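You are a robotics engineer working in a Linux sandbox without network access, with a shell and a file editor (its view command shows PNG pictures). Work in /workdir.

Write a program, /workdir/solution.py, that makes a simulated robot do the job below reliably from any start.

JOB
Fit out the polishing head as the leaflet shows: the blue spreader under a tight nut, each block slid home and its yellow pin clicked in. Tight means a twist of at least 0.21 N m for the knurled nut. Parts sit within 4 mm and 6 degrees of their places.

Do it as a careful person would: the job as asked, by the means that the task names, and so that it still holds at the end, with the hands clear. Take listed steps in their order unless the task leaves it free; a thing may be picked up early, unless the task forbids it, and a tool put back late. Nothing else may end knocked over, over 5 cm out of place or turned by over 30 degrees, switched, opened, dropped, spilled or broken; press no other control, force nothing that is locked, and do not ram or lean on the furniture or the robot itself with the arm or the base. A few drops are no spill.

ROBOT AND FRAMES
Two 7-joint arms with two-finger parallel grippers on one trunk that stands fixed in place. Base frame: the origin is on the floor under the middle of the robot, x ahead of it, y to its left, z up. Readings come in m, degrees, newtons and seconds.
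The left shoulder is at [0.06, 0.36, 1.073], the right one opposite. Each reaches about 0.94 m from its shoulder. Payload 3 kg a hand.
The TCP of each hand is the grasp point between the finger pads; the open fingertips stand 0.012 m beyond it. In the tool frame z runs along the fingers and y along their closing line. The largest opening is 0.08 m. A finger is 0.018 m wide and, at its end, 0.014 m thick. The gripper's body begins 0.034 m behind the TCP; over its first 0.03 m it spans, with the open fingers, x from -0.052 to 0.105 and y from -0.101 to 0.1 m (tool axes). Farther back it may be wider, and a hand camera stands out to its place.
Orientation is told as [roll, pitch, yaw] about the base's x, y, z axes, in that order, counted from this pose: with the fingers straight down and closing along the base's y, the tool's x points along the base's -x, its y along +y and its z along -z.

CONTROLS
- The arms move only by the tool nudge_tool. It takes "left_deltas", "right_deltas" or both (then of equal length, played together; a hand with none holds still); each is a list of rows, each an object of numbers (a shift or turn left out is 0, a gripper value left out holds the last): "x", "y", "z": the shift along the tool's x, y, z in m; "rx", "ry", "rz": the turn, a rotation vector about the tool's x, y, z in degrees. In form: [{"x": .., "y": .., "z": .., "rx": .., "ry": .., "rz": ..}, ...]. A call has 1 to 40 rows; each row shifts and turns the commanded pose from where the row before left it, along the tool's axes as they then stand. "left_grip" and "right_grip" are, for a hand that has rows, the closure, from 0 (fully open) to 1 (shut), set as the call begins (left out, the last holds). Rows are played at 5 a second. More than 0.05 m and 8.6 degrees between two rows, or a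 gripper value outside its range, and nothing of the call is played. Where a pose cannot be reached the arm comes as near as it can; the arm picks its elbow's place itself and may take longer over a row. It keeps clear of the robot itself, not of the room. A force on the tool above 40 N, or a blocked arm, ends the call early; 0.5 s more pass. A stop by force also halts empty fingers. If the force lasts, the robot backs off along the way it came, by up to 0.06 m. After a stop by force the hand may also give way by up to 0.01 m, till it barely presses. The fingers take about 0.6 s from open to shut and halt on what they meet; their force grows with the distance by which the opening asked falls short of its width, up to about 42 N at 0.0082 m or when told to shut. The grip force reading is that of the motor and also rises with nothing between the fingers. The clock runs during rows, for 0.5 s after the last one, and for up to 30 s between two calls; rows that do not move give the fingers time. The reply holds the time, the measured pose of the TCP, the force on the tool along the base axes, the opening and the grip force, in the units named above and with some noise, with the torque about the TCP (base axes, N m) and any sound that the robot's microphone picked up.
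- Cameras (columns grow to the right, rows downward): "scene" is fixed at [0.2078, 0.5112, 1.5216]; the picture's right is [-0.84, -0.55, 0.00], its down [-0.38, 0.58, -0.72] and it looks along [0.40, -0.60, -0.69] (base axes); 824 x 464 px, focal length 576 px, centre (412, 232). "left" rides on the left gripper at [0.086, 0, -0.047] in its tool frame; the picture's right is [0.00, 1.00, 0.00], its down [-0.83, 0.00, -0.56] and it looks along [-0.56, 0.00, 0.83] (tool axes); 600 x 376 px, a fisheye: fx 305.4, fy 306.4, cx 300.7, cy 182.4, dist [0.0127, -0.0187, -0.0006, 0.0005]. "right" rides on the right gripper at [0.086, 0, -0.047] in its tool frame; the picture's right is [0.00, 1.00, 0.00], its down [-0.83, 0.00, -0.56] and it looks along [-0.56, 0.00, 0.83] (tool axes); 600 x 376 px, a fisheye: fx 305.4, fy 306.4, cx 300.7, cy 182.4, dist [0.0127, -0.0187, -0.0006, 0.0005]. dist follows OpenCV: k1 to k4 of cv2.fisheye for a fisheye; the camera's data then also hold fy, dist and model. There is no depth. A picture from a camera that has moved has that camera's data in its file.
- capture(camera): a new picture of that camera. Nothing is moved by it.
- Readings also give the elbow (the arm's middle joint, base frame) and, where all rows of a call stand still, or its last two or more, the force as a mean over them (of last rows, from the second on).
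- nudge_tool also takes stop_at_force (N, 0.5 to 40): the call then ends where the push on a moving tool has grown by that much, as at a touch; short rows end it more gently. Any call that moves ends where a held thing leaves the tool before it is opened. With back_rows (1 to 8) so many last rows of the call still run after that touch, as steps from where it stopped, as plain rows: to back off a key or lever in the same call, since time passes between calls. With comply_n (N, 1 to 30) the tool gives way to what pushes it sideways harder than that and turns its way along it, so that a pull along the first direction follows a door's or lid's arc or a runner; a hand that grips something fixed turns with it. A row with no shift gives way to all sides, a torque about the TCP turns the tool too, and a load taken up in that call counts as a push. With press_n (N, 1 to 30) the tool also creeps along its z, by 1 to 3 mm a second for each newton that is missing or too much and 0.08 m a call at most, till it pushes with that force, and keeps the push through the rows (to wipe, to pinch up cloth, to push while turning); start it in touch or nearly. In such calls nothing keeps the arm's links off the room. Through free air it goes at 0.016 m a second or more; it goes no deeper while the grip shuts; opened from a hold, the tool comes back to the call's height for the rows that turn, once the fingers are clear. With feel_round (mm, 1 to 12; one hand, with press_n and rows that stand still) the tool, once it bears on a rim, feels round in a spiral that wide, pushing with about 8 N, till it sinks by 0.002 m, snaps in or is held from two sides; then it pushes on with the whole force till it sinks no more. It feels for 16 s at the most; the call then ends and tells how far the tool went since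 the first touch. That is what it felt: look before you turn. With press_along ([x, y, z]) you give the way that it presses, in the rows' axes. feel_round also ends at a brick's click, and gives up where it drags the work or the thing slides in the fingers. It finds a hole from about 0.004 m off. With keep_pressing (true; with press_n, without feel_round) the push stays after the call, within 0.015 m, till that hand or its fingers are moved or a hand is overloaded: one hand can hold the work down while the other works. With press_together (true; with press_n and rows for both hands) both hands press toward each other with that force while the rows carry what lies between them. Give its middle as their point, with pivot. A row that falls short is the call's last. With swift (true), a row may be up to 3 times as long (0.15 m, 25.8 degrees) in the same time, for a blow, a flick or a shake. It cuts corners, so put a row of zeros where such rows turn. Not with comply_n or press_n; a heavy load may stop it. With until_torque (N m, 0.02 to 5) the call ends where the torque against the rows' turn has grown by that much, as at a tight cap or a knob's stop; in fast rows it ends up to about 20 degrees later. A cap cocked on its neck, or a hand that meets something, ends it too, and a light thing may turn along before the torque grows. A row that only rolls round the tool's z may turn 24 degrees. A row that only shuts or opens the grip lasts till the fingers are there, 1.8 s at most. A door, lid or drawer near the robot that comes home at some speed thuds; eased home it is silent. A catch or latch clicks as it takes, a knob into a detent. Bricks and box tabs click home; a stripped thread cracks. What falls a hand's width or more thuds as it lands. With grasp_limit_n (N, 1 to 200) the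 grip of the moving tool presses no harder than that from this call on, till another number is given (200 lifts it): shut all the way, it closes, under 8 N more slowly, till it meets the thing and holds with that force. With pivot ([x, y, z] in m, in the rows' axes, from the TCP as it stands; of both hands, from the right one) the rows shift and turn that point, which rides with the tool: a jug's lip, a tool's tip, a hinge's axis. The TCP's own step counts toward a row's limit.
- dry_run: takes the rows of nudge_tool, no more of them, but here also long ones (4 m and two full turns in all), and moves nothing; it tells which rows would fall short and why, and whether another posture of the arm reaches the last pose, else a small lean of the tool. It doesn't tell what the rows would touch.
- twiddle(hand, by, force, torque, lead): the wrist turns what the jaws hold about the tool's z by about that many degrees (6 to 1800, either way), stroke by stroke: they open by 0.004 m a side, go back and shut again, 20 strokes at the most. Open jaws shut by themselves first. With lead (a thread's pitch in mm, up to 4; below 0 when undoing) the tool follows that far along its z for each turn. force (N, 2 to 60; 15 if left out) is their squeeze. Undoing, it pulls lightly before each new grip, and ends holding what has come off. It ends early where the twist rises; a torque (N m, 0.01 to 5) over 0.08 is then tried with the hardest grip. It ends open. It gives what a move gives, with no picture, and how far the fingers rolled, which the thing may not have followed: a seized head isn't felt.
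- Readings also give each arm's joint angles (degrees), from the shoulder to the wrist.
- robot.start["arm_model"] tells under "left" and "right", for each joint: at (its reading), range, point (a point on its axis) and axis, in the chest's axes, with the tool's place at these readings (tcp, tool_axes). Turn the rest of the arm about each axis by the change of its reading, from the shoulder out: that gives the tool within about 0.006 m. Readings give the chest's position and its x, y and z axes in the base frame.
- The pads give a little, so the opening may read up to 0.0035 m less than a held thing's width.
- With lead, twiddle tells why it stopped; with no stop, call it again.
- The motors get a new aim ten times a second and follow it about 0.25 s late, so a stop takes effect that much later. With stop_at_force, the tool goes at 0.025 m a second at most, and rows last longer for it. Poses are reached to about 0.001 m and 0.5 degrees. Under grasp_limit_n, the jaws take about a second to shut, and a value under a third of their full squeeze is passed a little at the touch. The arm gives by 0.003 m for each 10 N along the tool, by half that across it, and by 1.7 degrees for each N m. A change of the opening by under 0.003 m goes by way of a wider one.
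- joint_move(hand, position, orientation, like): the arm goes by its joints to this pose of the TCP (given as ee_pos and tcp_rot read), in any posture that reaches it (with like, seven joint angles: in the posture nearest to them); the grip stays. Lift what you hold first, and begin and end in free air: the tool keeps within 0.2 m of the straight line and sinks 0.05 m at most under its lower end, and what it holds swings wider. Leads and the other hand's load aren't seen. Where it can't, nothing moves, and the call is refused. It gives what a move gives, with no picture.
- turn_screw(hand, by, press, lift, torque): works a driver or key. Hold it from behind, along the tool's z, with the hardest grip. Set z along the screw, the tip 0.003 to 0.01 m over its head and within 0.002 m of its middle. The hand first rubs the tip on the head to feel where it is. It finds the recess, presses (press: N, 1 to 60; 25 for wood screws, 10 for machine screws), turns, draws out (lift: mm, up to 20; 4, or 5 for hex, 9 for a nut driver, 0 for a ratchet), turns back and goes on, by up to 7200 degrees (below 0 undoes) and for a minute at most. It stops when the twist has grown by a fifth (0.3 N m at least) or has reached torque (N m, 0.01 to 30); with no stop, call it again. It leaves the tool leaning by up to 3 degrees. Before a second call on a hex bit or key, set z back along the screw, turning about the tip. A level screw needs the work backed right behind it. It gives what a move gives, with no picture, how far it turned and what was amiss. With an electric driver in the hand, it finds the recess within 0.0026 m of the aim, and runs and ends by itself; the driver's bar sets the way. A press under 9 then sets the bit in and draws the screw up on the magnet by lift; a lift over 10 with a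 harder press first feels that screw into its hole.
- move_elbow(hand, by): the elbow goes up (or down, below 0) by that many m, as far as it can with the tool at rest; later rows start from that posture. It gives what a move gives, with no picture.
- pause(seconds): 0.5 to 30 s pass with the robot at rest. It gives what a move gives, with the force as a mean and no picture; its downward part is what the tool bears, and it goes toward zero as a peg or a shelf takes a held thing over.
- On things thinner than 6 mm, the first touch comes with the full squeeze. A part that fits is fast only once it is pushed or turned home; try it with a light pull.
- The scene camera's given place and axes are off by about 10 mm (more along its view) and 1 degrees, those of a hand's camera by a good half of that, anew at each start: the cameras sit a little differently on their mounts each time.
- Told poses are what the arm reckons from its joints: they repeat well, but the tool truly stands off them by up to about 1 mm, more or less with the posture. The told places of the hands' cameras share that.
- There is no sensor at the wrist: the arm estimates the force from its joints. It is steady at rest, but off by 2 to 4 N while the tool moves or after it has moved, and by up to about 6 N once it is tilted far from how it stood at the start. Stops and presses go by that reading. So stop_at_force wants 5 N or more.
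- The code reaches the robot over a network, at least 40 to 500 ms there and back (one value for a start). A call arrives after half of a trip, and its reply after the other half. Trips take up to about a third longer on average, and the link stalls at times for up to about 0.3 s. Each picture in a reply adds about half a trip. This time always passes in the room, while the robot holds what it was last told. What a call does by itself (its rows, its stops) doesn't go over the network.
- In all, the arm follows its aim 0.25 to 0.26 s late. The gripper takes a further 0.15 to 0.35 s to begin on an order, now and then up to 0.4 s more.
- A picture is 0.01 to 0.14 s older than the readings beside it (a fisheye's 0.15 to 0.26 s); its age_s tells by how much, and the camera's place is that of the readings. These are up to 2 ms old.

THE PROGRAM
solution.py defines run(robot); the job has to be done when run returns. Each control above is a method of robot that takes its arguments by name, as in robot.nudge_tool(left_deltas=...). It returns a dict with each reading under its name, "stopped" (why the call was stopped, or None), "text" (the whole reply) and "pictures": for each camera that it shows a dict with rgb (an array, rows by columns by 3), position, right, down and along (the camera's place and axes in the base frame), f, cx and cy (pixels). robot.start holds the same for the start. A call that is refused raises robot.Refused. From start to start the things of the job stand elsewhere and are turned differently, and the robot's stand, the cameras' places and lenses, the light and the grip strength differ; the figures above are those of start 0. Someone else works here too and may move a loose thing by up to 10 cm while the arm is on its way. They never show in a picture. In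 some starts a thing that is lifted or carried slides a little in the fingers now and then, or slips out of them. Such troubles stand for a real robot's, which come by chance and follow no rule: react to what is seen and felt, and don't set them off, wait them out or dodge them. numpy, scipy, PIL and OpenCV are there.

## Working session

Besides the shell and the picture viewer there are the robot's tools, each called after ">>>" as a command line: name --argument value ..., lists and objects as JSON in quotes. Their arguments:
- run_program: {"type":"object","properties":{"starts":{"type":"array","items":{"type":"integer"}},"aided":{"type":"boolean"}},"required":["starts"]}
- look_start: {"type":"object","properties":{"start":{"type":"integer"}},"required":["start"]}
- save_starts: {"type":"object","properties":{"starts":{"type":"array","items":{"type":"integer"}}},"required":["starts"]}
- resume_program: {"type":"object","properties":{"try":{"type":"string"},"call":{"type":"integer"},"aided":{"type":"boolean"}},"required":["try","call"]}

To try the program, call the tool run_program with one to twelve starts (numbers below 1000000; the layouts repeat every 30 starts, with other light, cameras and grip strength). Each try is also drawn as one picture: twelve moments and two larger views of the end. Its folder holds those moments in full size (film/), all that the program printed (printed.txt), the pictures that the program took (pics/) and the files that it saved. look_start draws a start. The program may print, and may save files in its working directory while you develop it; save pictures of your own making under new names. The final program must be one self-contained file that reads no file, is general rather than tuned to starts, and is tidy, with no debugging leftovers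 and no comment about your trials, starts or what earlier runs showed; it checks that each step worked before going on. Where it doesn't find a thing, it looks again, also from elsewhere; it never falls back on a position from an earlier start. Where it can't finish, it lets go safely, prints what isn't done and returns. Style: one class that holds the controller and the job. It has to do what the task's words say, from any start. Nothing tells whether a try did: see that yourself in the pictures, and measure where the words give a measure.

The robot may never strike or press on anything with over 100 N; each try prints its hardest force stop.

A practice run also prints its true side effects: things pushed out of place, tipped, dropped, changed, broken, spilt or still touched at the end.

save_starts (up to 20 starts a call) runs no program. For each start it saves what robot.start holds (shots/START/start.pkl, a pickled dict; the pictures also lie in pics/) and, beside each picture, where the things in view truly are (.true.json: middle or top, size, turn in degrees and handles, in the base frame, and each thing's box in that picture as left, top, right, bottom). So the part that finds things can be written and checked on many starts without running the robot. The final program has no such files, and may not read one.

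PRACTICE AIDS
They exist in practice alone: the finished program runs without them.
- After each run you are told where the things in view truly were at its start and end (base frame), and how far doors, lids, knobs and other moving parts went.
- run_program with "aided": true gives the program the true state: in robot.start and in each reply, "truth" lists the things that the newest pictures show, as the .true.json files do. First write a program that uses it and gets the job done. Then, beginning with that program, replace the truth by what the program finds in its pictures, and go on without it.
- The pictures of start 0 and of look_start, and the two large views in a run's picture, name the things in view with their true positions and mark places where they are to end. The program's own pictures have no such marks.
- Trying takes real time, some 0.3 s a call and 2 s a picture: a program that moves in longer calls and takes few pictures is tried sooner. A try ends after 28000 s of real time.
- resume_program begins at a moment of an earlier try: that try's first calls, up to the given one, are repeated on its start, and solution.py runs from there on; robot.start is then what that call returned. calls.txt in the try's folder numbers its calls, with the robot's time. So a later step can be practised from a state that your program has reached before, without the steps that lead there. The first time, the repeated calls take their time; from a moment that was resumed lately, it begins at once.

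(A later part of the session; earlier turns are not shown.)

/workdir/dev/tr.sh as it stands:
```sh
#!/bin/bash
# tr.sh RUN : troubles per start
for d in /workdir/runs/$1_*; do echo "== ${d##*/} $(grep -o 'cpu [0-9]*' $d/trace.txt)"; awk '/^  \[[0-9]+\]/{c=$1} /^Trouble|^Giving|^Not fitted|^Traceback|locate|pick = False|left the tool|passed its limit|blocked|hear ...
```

>>> run_program --starts '[200,201,204,205,212,213,214,215,216,217,218,219]' --aided true

```text
start 200: the program ran to its end; ended at 669 s after 378 calls; force stops 0; side effects: none; picture: runs/019_start200/film.png
truly, at the start (base frame, m): water spreader middle [0.65, 0.118, 0.724], turned -2.0 degrees; abrasive block middle [0.721, -0.167, 0.738], turned -168.0 degrees; abrasive block middle [0.61, 0.194, 0.738], turned 114.0 degrees; abrasive block middle [0.78, 0.107, 0.738], turned 2.0 degrees; abrasive block middle [0.739, 0.236, 0.738], turned 1.0 degrees; knurled nut middle [0.634, 0.341, 0.728], turned 73.0 degrees; locking pin middle [0.612, -0.028, 0.747], turned -88.0 degrees; locking pin middle [0.613, -0.068, 0.747], turned -88.0 degrees; locking pin middle [0.615, -0.108, 0.747], turned -88.0 degrees; locking pin middle [0.616, -0.148, 0.747], turned -88.0 degrees; pin rack middle [0.614, -0.088, 0.731], turned -88.0 degrees
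truly, at the end (base frame, m): water spreader middle [0.796, -0.026, 0.773], turned 90.0 degrees; abrasive block middle [0.835, -0.066, 0.782], turned 135.0 degrees; abrasive block middle [0.836, 0.016, 0.782], turned -136.0 degrees; abrasive block middle [0.755, -0.066, 0.782], turned 45.0 degrees; abrasive block middle [0.755, 0.016, 0.782], turned -45.0 degrees; knurled nut middle [0.795, -0.025, 0.786], turned -167.0 degrees; locking pin middle [0.728, -0.092, 0.769], turned -71.0 degrees; locking pin middle [0.728, 0.042, 0.769], turned -91.0 degrees; locking pin middle [0.861, 0.041, 0.769], turned -108.0 degrees

start 201: the program ran to its end; ended at 1494 s after 648 calls; force stops 0; side effects: none; picture: runs/019_start201/film.png
truly, at the start (base frame, m): water spreader middle [0.741, 0.032, 0.724], turned 96.0 degrees; abrasive block middle [0.691, -0.227, 0.738], turned 97.0 degrees; abrasive block middle [0.638, -0.034, 0.738], turned 111.0 degrees; abrasive block middle [0.621, 0.101, 0.738], turned -17.0 degrees; abrasive block middle [0.689, 0.201, 0.738], turned 68.0 degrees; knurled nut middle [0.735, 0.114, 0.728], turned 142.0 degrees; locking pin middle [0.599, -0.149, 0.747], turned -97.0 degrees; locking pin middle [0.594, -0.189, 0.747], turned -97.0 degrees; locking pin middle [0.59, -0.228, 0.747], turned -97.0 degrees; locking pin middle [0.585, -0.268, 0.747], turned -97.0 degrees; pin rack middle [0.592, -0.208, 0.731], turned -97.0 degrees
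truly, at the end (base frame, m): water spreader middle [0.795, -0.125, 0.773], turned 88.0 degrees; abrasive block middle [0.754, -0.085, 0.782], turned 135.0 degrees; abrasive block middle [0.836, -0.084, 0.782], turned -135.0 degrees; abrasive block middle [0.835, -0.166, 0.782], turned 135.0 degrees; abrasive block middle [0.754, -0.166, 0.782], turned -135.0 degrees; knurled nut middle [0.795, -0.125, 0.786], turned -71.0 degrees; locking pin middle [0.861, -0.059, 0.77], turned 89.0 degrees; locking pin middle [0.728, -0.059, 0.769], turned -177.0 degrees; locking pin middle [0.728, -0.192, 0.769], turned -59.0 degrees; locking pin middle [0.861, -0.192, 0.769], turned 7.0 degrees; pin rack middle [0.592, -0.208, 0.731], turned -97.0 degrees

start 204: the program ran to its end; ended at 581 s after 349 calls; force stops 0; side effects: none; picture: runs/019_start204/film.png
truly, at the start (base frame, m): water spreader middle [0.734, 0.004, 0.724], turned -130.0 degrees; abrasive block middle [0.531, -0.014, 0.738], turned 44.0 degrees; abrasive block middle [0.612, 0.092, 0.738], turned -91.0 degrees; abrasive block middle [0.508, 0.204, 0.738], turned 22.0 degrees; abrasive block middle [0.591, 0.201, 0.738], turned -73.0 degrees; knurled nut middle [0.618, 0.021, 0.728], turned -84.0 degrees; locking pin middle [0.575, -0.1, 0.747], turned -80.0 degrees; locking pin middle [0.582, -0.139, 0.747], turned -80.0 degrees; locking pin middle [0.589, -0.179, 0.747], turned -80.0 degrees; locking pin middle [0.596, -0.218, 0.747], turned -80.0 degrees; pin rack middle [0.586, -0.159, 0.731], turned -80.0 degrees; laid stone strip middle [0.755, 0.207, 0.728], turned 44.0 degrees; laid stone strip middle [0.766, 0.154, 0.728], turned -46.0 degrees; laid stone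 strip middle [0.768, 0.259, 0.728], turned -46.0 degrees; laid stone strip middle [0.753, 0.102, 0.728], turned 44.0 degrees; laid stone strip middle [0.779, 0.206, 0.728], turned 44.0 degrees
truly, at the end (base frame, m): water spreader middle [0.695, -0.125, 0.773], turned 0.0 degrees; abrasive block middle [0.736, -0.085, 0.782], turned -135.0 degrees; abrasive block middle [0.655, -0.084, 0.782], turned 135.0 degrees; abrasive block middle [0.736, -0.165, 0.782], turned 135.0 degrees; abrasive block middle [0.654, -0.166, 0.782], turned -135.0 degrees; knurled nut middle [0.695, -0.125, 0.786], turned 56.0 degrees; locking pin middle [0.761, -0.192, 0.769], turned 76.0 degrees; locking pin middle [0.628, -0.192, 0.769], turned -53.0 degrees; locking pin middle [0.628, -0.059, 0.769], turned -146.0 degrees; locking pin middle [0.762, -0.058, 0.769], turned 94.0 degrees; pin rack middle [0.586, -0.159, 0.731], turned -80.0 degrees

start 205: the program ran to its end; ended at 730 s after 373 calls; force stops 0; side effects: none; picture: runs/019_start205/film.png
truly, at the start (base frame, m): water spreader middle [0.635, 0.215, 0.724], turned 163.0 degrees; abrasive block middle [0.732, 0.03, 0.738], turned 107.0 degrees; abrasive block middle [0.605, 0.086, 0.738], turned -94.0 degrees; abrasive block middle [0.679, 0.296, 0.738], turned 10.0 degrees; abrasive block middle [0.763, 0.183, 0.738], turned -132.0 degrees; knurled nut middle [0.67, 0.143, 0.728], turned 52.0 degrees; locking pin middle [0.675, -0.135, 0.747], turned -112.0 degrees; locking pin middle [0.66, -0.172, 0.747], turned -112.0 degrees; locking pin middle [0.645, -0.209, 0.747], turned -112.0 degrees; locking pin middle [0.63, -0.246, 0.747], turned -112.0 degrees; pin rack middle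 [0.652, -0.19, 0.731], turned -112.0 degrees; laid stone strip middle [0.855, 0.207, 0.728], turned 44.0 degrees; laid stone strip middle [0.853, 0.102, 0.728], turned 44.0 degrees; laid stone strip middle [0.866, 0.154, 0.728], turned -46.0 degrees
truly, at the end (base frame, m): water spreader middle [0.795, -0.124, 0.773], turned 90.0 degrees; abrasive block middle [0.836, -0.166, 0.782], turned -45.0 degrees; abrasive block middle [0.836, -0.085, 0.782], turned -135.0 degrees; abrasive block middle [0.755, -0.084, 0.782], turned 135.0 degrees; abrasive block middle [0.754, -0.165, 0.782], turned -135.0 degrees; knurled nut middle [0.795, -0.125, 0.786], turned -147.0 degrees; locking pin middle [0.729, -0.192, 0.769], turned -76.0 degrees; locking pin middle [0.728, -0.059, 0.769], turned -177.0 degrees; locking pin middle [0.862, -0.192, 0.769], turned 3.0 degrees; locking pin middle [0.861, -0.059, 0.769], turned 92.0 degrees; pin rack middle [0.652, -0.19, 0.731], turned -112.0 degrees

start 212: the program ran to its end; ended at 196 s after 104 calls; force stops 0; side effects: none; picture: runs/019_start212/film.png
truly, at the start (base frame, m): water spreader middle [0.689, 0.108, 0.724], turned -23.0 degrees; abrasive block middle [0.558, 0.091, 0.738], turned 29.0 degrees; abrasive block middle [0.653, 0.353, 0.738], turned -89.0 degrees; abrasive block middle [0.552, 0.332, 0.738], turned 13.0 degrees; abrasive block middle [0.574, 0.219, 0.738], turned -20.0 degrees; knurled nut middle [0.502, 0.169, 0.728], turned -152.0 degrees; locking pin middle [0.494, -0.035, 0.747], turned -64.0 degrees; locking pin middle [0.511, -0.071, 0.747], turned -64.0 degrees; locking pin middle [0.529, -0.107, 0.747], turned -64.0 degrees; locking pin middle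 [0.546, -0.143, 0.747], turned -64.0 degrees; pin rack middle [0.52, -0.089, 0.731], turned -64.0 degrees; laid stone strip middle [0.755, 0.307, 0.728], turned 44.0 degrees; laid stone strip middle [0.758, 0.412, 0.728], turned 44.0 degrees; laid stone strip middle [0.768, 0.359, 0.728], turned -46.0 degrees; laid stone strip middle [0.779, 0.306, 0.728], turned 44.0 degrees; laid stone strip middle [0.766, 0.254, 0.728], turned -46.0 degrees
truly, at the end (base frame, m):

start 213: the program ran to its end; ended at 706 s after 337 calls; force stops 0; side effects: none; picture: runs/019_start213/film.png
truly, at the start (base frame, m): water spreader middle [0.712, -0.1, 0.724], turned 25.0 degrees; abrasive block middle [0.662, -0.18, 0.738], turned -28.0 degrees; abrasive block middle [0.605, -0.042, 0.738], turned 0.0 degrees; abrasive block middle [0.621, 0.074, 0.738], turned 58.0 degrees; abrasive block middle [0.726, 0.143, 0.738], turned 31.0 degrees; knurled nut middle [0.731, 0.052, 0.728], turned 109.0 degrees; locking pin middle [0.647, -0.259, 0.747], turned -97.0 degrees; locking pin middle [0.642, -0.298, 0.747], turned -97.0 degrees; locking pin middle [0.637, -0.338, 0.747], turned -97.0 degrees; locking pin middle [0.632, -0.378, 0.747], turned -97.0 degrees; pin rack middle [0.639, -0.318, 0.731], turned -97.0 degrees
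truly, at the end (base frame, m): water spreader middle [0.795, -0.226, 0.773], turned 135.0 degrees; abrasive block middle [0.754, -0.185, 0.782], turned -45.0 degrees; abrasive block middle [0.835, -0.266, 0.782], turned 135.0 degrees; abrasive block middle [0.836, -0.185, 0.782], turned -135.0 degrees; abrasive block middle [0.755, -0.266, 0.782], turned -135.0 degrees; knurled nut middle [0.795, -0.225, 0.786], turned -96.0 degrees; locking pin middle [0.861, -0.159, 0.769], turned 90.0 degrees; locking pin middle [0.729, -0.159, 0.769], turned -174.0 degrees; locking pin middle [0.728, -0.291, 0.769], turned -56.0 degrees; locking pin middle [0.862, -0.291, 0.769], turned 8.0 degrees; pin rack middle [0.639, -0.319, 0.731], turned -97.0 degrees

start 214: the program ran to its end; ended at 919 s after 462 calls; force stops 0; side effects: none; picture: runs/019_start214/film.png
truly, at the start (base frame, m): water spreader middle [0.692, 0.045, 0.724], turned -161.0 degrees; abrasive block middle [0.593, -0.097, 0.738], turned -101.0 degrees; abrasive block middle [0.602, 0.052, 0.738], turned 31.0 degrees; abrasive block middle [0.631, 0.199, 0.738], turned 4.0 degrees; abrasive block middle [0.731, 0.336, 0.738], turned 124.0 degrees; knurled nut middle [0.732, 0.176, 0.728], turned 115.0 degrees; locking pin middle [0.681, -0.079, 0.747], turned -75.0 degrees; locking pin middle [0.692, -0.118, 0.747], turned -75.0 degrees; locking pin middle [0.702, -0.157, 0.747], turned -75.0 degrees; locking pin middle [0.713, -0.195, 0.747], turned -75.0 degrees; pin rack middle [0.697, -0.137, 0.731], turned -75.0 degrees; laid stone strip middle [0.855, 0.257, 0.728], turned 44.0 degrees; laid stone strip middle [0.853, 0.152, 0.728], turned 44.0 degrees; laid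 stone strip middle [0.866, 0.204, 0.728], turned -46.0 degrees; laid stone strip middle [0.879, 0.257, 0.728], turned 44.0 degrees; laid stone strip middle [0.868, 0.309, 0.728], turned -46.0 degrees
truly, at the end (base frame, m): water spreader middle [0.795, -0.075, 0.773], turned 90.0 degrees; abrasive block middle [0.835, -0.116, 0.782], turned 135.0 degrees; abrasive block middle [0.754, -0.035, 0.782], turned -45.0 degrees; abrasive block middle [0.836, -0.034, 0.782], turned 45.0 degrees; abrasive block middle [0.755, -0.116, 0.782], turned -135.0 degrees; knurled nut middle [0.795, -0.075, 0.786], turned -68.0 degrees; locking pin middle [0.729, -0.009, 0.769], turned -110.0 degrees; locking pin middle [0.729, -0.141, 0.769], turned -61.0 degrees; locking pin middle [0.862, -0.141, 0.77], turned -132.0 degrees; locking pin middle [0.861, -0.009, 0.77], turned -173.0 degrees

start 215: the program ran to its end; ended at 673 s after 342 calls; force stops 0; side effects: none; picture: runs/019_start215/film.png
truly, at the start (base frame, m): water spreader middle [0.599, 0.239, 0.724], turned 79.0 degrees; abrasive block middle [0.637, 0.011, 0.738], turned 154.0 degrees; abrasive block middle [0.678, 0.172, 0.738], turned 18.0 degrees; abrasive block middle [0.665, 0.087, 0.738], turned 179.0 degrees; abrasive block middle [0.727, 0.272, 0.738], turned -113.0 degrees; knurled nut middle [0.586, 0.089, 0.728], turned 99.0 degrees; locking pin middle [0.604, -0.088, 0.747], turned -77.0 degrees; locking pin middle [0.613, -0.127, 0.747], turned -77.0 degrees; locking pin middle [0.623, -0.166, 0.747], turned -77.0 degrees; locking pin middle [0.632, -0.205, 0.747], turned -77.0 degrees; pin rack middle [0.618, -0.147, 0.731], turned -77.0 degrees
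truly, at the end (base frame, m): water spreader middle [0.795, -0.075, 0.773], turned -1.0 degrees; abrasive block middle [0.835, -0.034, 0.782], turned 45.0 degrees; abrasive block middle [0.754, -0.034, 0.782], turned 135.0 degrees; abrasive block middle [0.835, -0.116, 0.782], turned 135.0 degrees; abrasive block middle [0.754, -0.115, 0.782], turned 45.0 degrees; knurled nut middle [0.795, -0.075, 0.786], turned -108.0 degrees; locking pin middle [0.861, -0.009, 0.769], turned 89.0 degrees; locking pin middle [0.728, -0.009, 0.769], turned -175.0 degrees; locking pin middle [0.729, -0.141, 0.769], turned -57.0 degrees; locking pin middle [0.862, -0.141, 0.769], turned 13.0 degrees; pin rack middle [0.618, -0.147, 0.731], turned -77.0 degrees

start 216: the program ran to its end; ended at 550 s after 345 calls; force stops 0; side effects: none; picture: runs/019_start216/film.png
truly, at the start (base frame, m): water spreader middle [0.617, -0.03, 0.724], turned -4.0 degrees; abrasive block middle [0.562, 0.208, 0.738], turned 162.0 degrees; abrasive block middle [0.516, -0.113, 0.738], turned 170.0 degrees; abrasive block middle [0.521, 0.038, 0.738], turned 36.0 degrees; abrasive block middle [0.62, 0.081, 0.738], turned -124.0 degrees; knurled nut middle [0.613, -0.302, 0.728], turned 122.0 degrees; locking pin middle [0.522, -0.208, 0.747], turned -88.0 degrees; locking pin middle [0.523, -0.248, 0.747], turned -88.0 degrees; locking pin middle [0.524, -0.288, 0.747], turned -88.0 degrees; locking pin middle [0.526, -0.328, 0.747], turned -88.0 degrees; pin rack middle [0.524, -0.268, 0.731], turned -88.0 degrees; laid stone strip middle [0.755, 0.157, 0.728], turned 44.0 degrees; laid stone strip middle [0.753, 0.052, 0.728], turned 44.0 degrees; laid stone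 strip middle [0.766, 0.104, 0.728], turned -46.0 degrees; laid stone strip middle [0.779, 0.157, 0.728], turned 44.0 degrees; laid stone strip middle [0.777, 0.051, 0.728], turned 44.0 degrees
truly, at the end (base frame, m): water spreader middle [0.694, -0.175, 0.773], turned -45.0 degrees; abrasive block middle [0.654, -0.216, 0.782], turned -135.0 degrees; abrasive block middle [0.736, -0.216, 0.782], turned -45.0 degrees; abrasive block middle [0.655, -0.134, 0.782], turned -45.0 degrees; abrasive block middle [0.735, -0.134, 0.782], turned 45.0 degrees; knurled nut middle [0.695, -0.175, 0.786], turned -63.0 degrees; locking pin middle [0.762, -0.108, 0.769], turned 95.0 degrees; locking pin middle [0.761, -0.241, 0.769], turned 4.0 degrees; locking pin middle [0.629, -0.109, 0.769], turned -177.0 degrees; locking pin middle [0.629, -0.241, 0.769], turned -33.0 degrees; pin rack middle [0.524, -0.268, 0.731], turned -88.0 degrees

start 217: the program ran to its end; ended at 792 s after 368 calls; force stops 0; side effects: none; picture: runs/019_start217/film.png
truly, at the start (base frame, m): water spreader middle [0.681, 0.012, 0.724], turned -89.0 degrees; abrasive block middle [0.58, 0.124, 0.738], turned -73.0 degrees; abrasive block middle [0.651, -0.077, 0.738], turned -66.0 degrees; abrasive block middle [0.605, 0.019, 0.738], turned 161.0 degrees; abrasive block middle [0.701, 0.099, 0.738], turned 110.0 degrees; knurled nut middle [0.796, -0.095, 0.728], turned 100.0 degrees; locking pin middle [0.577, -0.237, 0.747], turned -71.0 degrees; locking pin middle [0.59, -0.275, 0.747], turned -71.0 degrees; locking pin middle [0.603, -0.313, 0.747], turned -71.0 degrees; locking pin middle [0.615, -0.35, 0.747], turned -71.0 degrees; pin rack middle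 [0.596, -0.294, 0.731], turned -71.0 degrees; laid stone strip middle [0.805, 0.107, 0.728], turned 44.0 degrees; laid stone strip middle [0.818, 0.159, 0.728], turned -46.0 degrees; laid stone strip middle [0.808, 0.212, 0.728], turned 44.0 degrees; laid stone strip middle [0.816, 0.054, 0.728], turned -46.0 degrees; laid stone strip middle [0.829, 0.107, 0.728], turned 44.0 degrees
truly, at the end (base frame, m): water spreader middle [0.745, -0.224, 0.773], turned -90.0 degrees; abrasive block middle [0.786, -0.184, 0.782], turned 45.0 degrees; abrasive block middle [0.705, -0.184, 0.782], turned 135.0 degrees; abrasive block middle [0.786, -0.265, 0.782], turned -45.0 degrees; abrasive block middle [0.704, -0.265, 0.782], turned -135.0 degrees; knurled nut middle [0.745, -0.225, 0.786], turned -5.0 degrees; locking pin middle [0.679, -0.291, 0.769], turned -34.0 degrees; locking pin middle [0.678, -0.159, 0.769], turned -96.0 degrees; locking pin middle [0.811, -0.291, 0.769], turned 88.0 degrees; locking pin middle [0.811, -0.159, 0.769], turned 179.0 degrees; pin rack middle [0.596, -0.294, 0.731], turned -71.0 degrees

start 218: the program ran to its end; ended at 552 s after 341 calls; force stops 0; side effects: none; picture: runs/019_start218/film.png
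truly, at the start (base frame, m): water spreader middle [0.641, 0.005, 0.724], turned 36.0 degrees; abrasive block middle [0.546, -0.041, 0.738], turned 60.0 degrees; abrasive block middle [0.591, 0.134, 0.738], turned 32.0 degrees; abrasive block middle [0.503, 0.059, 0.738], turned 84.0 degrees; abrasive block middle [0.517, 0.24, 0.738], turned 36.0 degrees; knurled nut middle [0.676, 0.087, 0.728], turned 178.0 degrees; locking pin middle [0.532, -0.15, 0.747], turned -80.0 degrees; locking pin middle [0.539, -0.19, 0.747], turned -80.0 degrees; locking pin middle [0.545, -0.229, 0.747], turned -80.0 degrees; locking pin middle [0.552, -0.269, 0.747], turned -80.0 degrees; pin rack middle [0.542, -0.209, 0.731], turned -80.0 degrees; laid stone strip middle [0.755, 0.207, 0.728], turned 44.0 degrees; laid stone strip middle [0.766, 0.154, 0.728], turned -46.0 degrees; laid stone strip middle [0.768, 0.259, 0.728], turned -46.0 degrees; laid stone strip middle [0.779, 0.206, 0.728], turned 44.0 degrees; laid stone strip middle [0.753, 0.102, 0.728], turned 44.0 degrees
truly, at the end (base frame, m): water spreader middle [0.695, -0.126, 0.773], turned 134.0 degrees; abrasive block middle [0.655, -0.084, 0.782], turned -45.0 degrees; abrasive block middle [0.736, -0.085, 0.782], turned -135.0 degrees; abrasive block middle [0.654, -0.166, 0.782], turned 45.0 degrees; abrasive block middle [0.736, -0.166, 0.782], turned 135.0 degrees; knurled nut middle [0.695, -0.125, 0.786], turned -8.0 degrees; locking pin middle [0.762, -0.058, 0.769], turned 94.0 degrees; locking pin middle [0.762, -0.192, 0.769], turned 5.0 degrees; locking pin middle [0.628, -0.059, 0.769], turned -176.0 degrees; locking pin middle [0.629, -0.192, 0.769], turned -46.0 degrees; pin rack middle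 [0.542, -0.209, 0.731], turned -80.0 degrees

start 219: the program ran to its end; ended at 788 s after 426 calls; force stops 0; side effects: none; picture: runs/019_start219/film.png
truly, at the start (base frame, m): water spreader middle [0.595, 0.062, 0.724], turned 102.0 degrees; abrasive block middle [0.628, 0.168, 0.738], turned 114.0 degrees; abrasive block middle [0.646, -0.05, 0.738], turned 24.0 degrees; abrasive block middle [0.692, 0.259, 0.738], turned -128.0 degrees; abrasive block middle [0.683, 0.061, 0.738], turned -11.0 degrees; knurled nut middle [0.829, 0.001, 0.728], turned -152.0 degrees; locking pin middle [0.662, -0.143, 0.747], turned -83.0 degrees; locking pin middle [0.667, -0.183, 0.747], turned -83.0 degrees; locking pin middle [0.672, -0.223, 0.747], turned -83.0 degrees; locking pin middle [0.676, -0.263, 0.747], turned -83.0 degrees; pin rack middle [0.669, -0.203, 0.731], turned -83.0 degrees; laid stone strip middle [0.855, 0.207, 0.728], turned 44.0 degrees; laid stone strip middle [0.866, 0.154, 0.728], turned -46.0 degrees; laid stone strip middle [0.853, 0.102, 0.728], turned 44.0 degrees; laid stone strip middle [0.868, 0.259, 0.728], turned -46.0 degrees; laid stone strip middle [0.879, 0.206, 0.728], turned 44.0 degrees
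truly, at the end (base frame, m): water spreader middle [0.795, -0.126, 0.773], turned 90.0 degrees; abrasive block middle [0.836, -0.085, 0.782], turned 45.0 degrees; abrasive block middle [0.836, -0.165, 0.782], turned 135.0 degrees; abrasive block middle [0.755, -0.166, 0.782], turned -135.0 degrees; abrasive block middle [0.755, -0.084, 0.782], turned -45.0 degrees; knurled nut middle [0.795, -0.125, 0.786], turned 154.0 degrees; locking pin middle [0.728, -0.059, 0.769], turned -170.0 degrees; locking pin middle [0.729, -0.192, 0.769], turned -58.0 degrees; locking pin middle [0.862, -0.192, 0.769], turned 0.0 degrees; locking pin middle [0.861, -0.059, 0.77], turned 90.0 degrees
```

```bash
cd /workdir/dev && ./tr.sh 019; for s in 200 212; do echo "-- $s"; tail -5 ../runs/019_start$s/printed.txt | cut -c1-400; tail -4 ../runs/019_start$s/trace.txt | cut -c1-250; done
```

```text
== 019_start200 cpu 11
== 019_start201 cpu 28
    [250] Trouble: the nut did not come tight
    [264]     locate <nut@[ 0.7946 -0.1254  0.7772] y0.0 t0 s0.87>
    [414] STOP:stopped in row 10 (right hand): the held thing left the tool; the commanded pose is now the measured one {'heard': 
    [414] Trouble: the right arm was stopped: stopped in row 10 (right hand): the held thing left the tool; the commanded pose is now the me
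    [429]     locate <block@[0.6568 0.0502 0.7192] y162.4 t0 s0.96>
    [446] STOP:stopped in row 10 (right hand): the held thing left the tool; the commanded pose is now the measured one 
    [446] Trouble: the right arm was stopped: stopped in row 10 (right hand): the held thing left the tool; the commanded pose is now the me
    [461]     locate <block@[0.6848 0.0196 0.7192] y124.4 t0 s0.94>
== 019_start204 cpu 12
== 019_start205 cpu 11
== 019_start212 cpu 17
    [50] STOP:stopped in row 17 (left hand): the held thing left the tool; the commanded pose is now the measured one 
    [50] Trouble: the left arm was stopped: stopped in row 17 (left hand): the held thing left the tool; the commanded pose is now the meas
    [67]     locate <spreader@[0.6972 0.0625 0.7727] y12.6 t180 s0.91>
    [102]     locate <spreader@[0.4962 0.0577 0.7287] y16.3 t180 s0.96>
    [102] Trouble: no spreader could be found and brought to its place
    [104] Not fitted: 1 x spreader, 1 x nut, 4 x block, 4 x pin
== 019_start213 cpu 10
== 019_start214 cpu 26
    [81] STOP:stopped in row 7 (left hand): the held thing left the tool; the commanded pose is now the measured one 
    [81] Trouble: the left arm was stopped: stopped in row 7 (left hand): the held thing left the tool; the commanded pose is now the measu
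    [95]     locate <nut@[0.7293 0.194  0.7204] y0.0 t0 s0.95>
    [129]     locate <nut@[0.6957 0.0644 0.7204] y0.0 t0 s0.96>
    [233] STOP:stopped in row 7 (right hand): the held thing left the tool; the commanded pose is now the measured one 
    [233] Trouble: the right arm was stopped: stopped in row 7 (right hand): the held thing left the tool; the commanded pose is now the mea
    [249]     locate <block@[0.6302 0.198  0.7204] y-0.8 t0 s0.95>
== 019_start215 cpu 10
== 019_start216 cpu 9
== 019_start217 cpu 10
== 019_start218 cpu 9
== 019_start219 cpu 20
    [285] STOP:stopped in row 7 (right hand): the held thing left the tool; the commanded pose is now the measured one 
    [285] Trouble: the right arm was stopped: stopped in row 7 (right hand): the held thing left the tool; the commanded pose is now the mea
    [299]     locate <block@[ 0.6186 -0.0063  0.7193] y-0.1 t0 s0.91>
-- 200
  [377] nudge r {deltas: 7} t665.5 [0.6765, -0.0789, 0.9198] [0.2, 15.1, 24.6] F[1.4, 1.4, 0.3] Tz0.08 w0.08 q[16, 42, 12, 78, -8, 76, 4] e[0.32, -0.27, 1.25]  
  [378] joint r {} t668.6 [0.3897, -0.3601, 1.0526] [0.0, 0.1, 0.2] F[0.4, 0.8, 0.0] Tz0.15 w0.08 q[0, -39, 0, 158, 0, 62, 0] e[-0.07, -0.36, 1.37]  
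The polishing head is fitted out.
head [ 0.79575711 -0.02454699  0.76429173] 44.97587783384021 {'right': array([ 0.79575711, -0.02454699,  0.76429173]), 'left': array([ 0.79563653, -0.02404899,  0.7642412 ])} cpu 11.362851958
-- 212
  [103] nudge l {deltas: 8} t191.8 [0.4638, 0.0425, 0.9193] [0.3, -10.0, 25.1] F[0.6, 1.2, -1.8] Tz-0.03 w0.0795 q[74, 8, -34, 137, -9, 33, 73] e[0.13, 0.27, 1.38]  
  [104] joint l {} t195.9 [0.3596, 0.6204, 1.0529] [0.1, 0.1, 40.9] F[-0.2, -0.2, -0.2] Tz0.05 w0.0795 q[-40, -25, -1, 147, -1, 58, 0] e[0.01, 0.32, 1.39]  
Not fitted: 1 x spreader, 1 x nut, 4 x block, 4 x pin
head [ 0.69530116 -0.02528065  0.76367482] 45.07255693428669 {'right': array([ 0.69530116, -0.02528065,  0.76367482]), 'left': array([ 0.6962754 , -0.02455948,  0.76368687])} cpu 17.955310031000003
```

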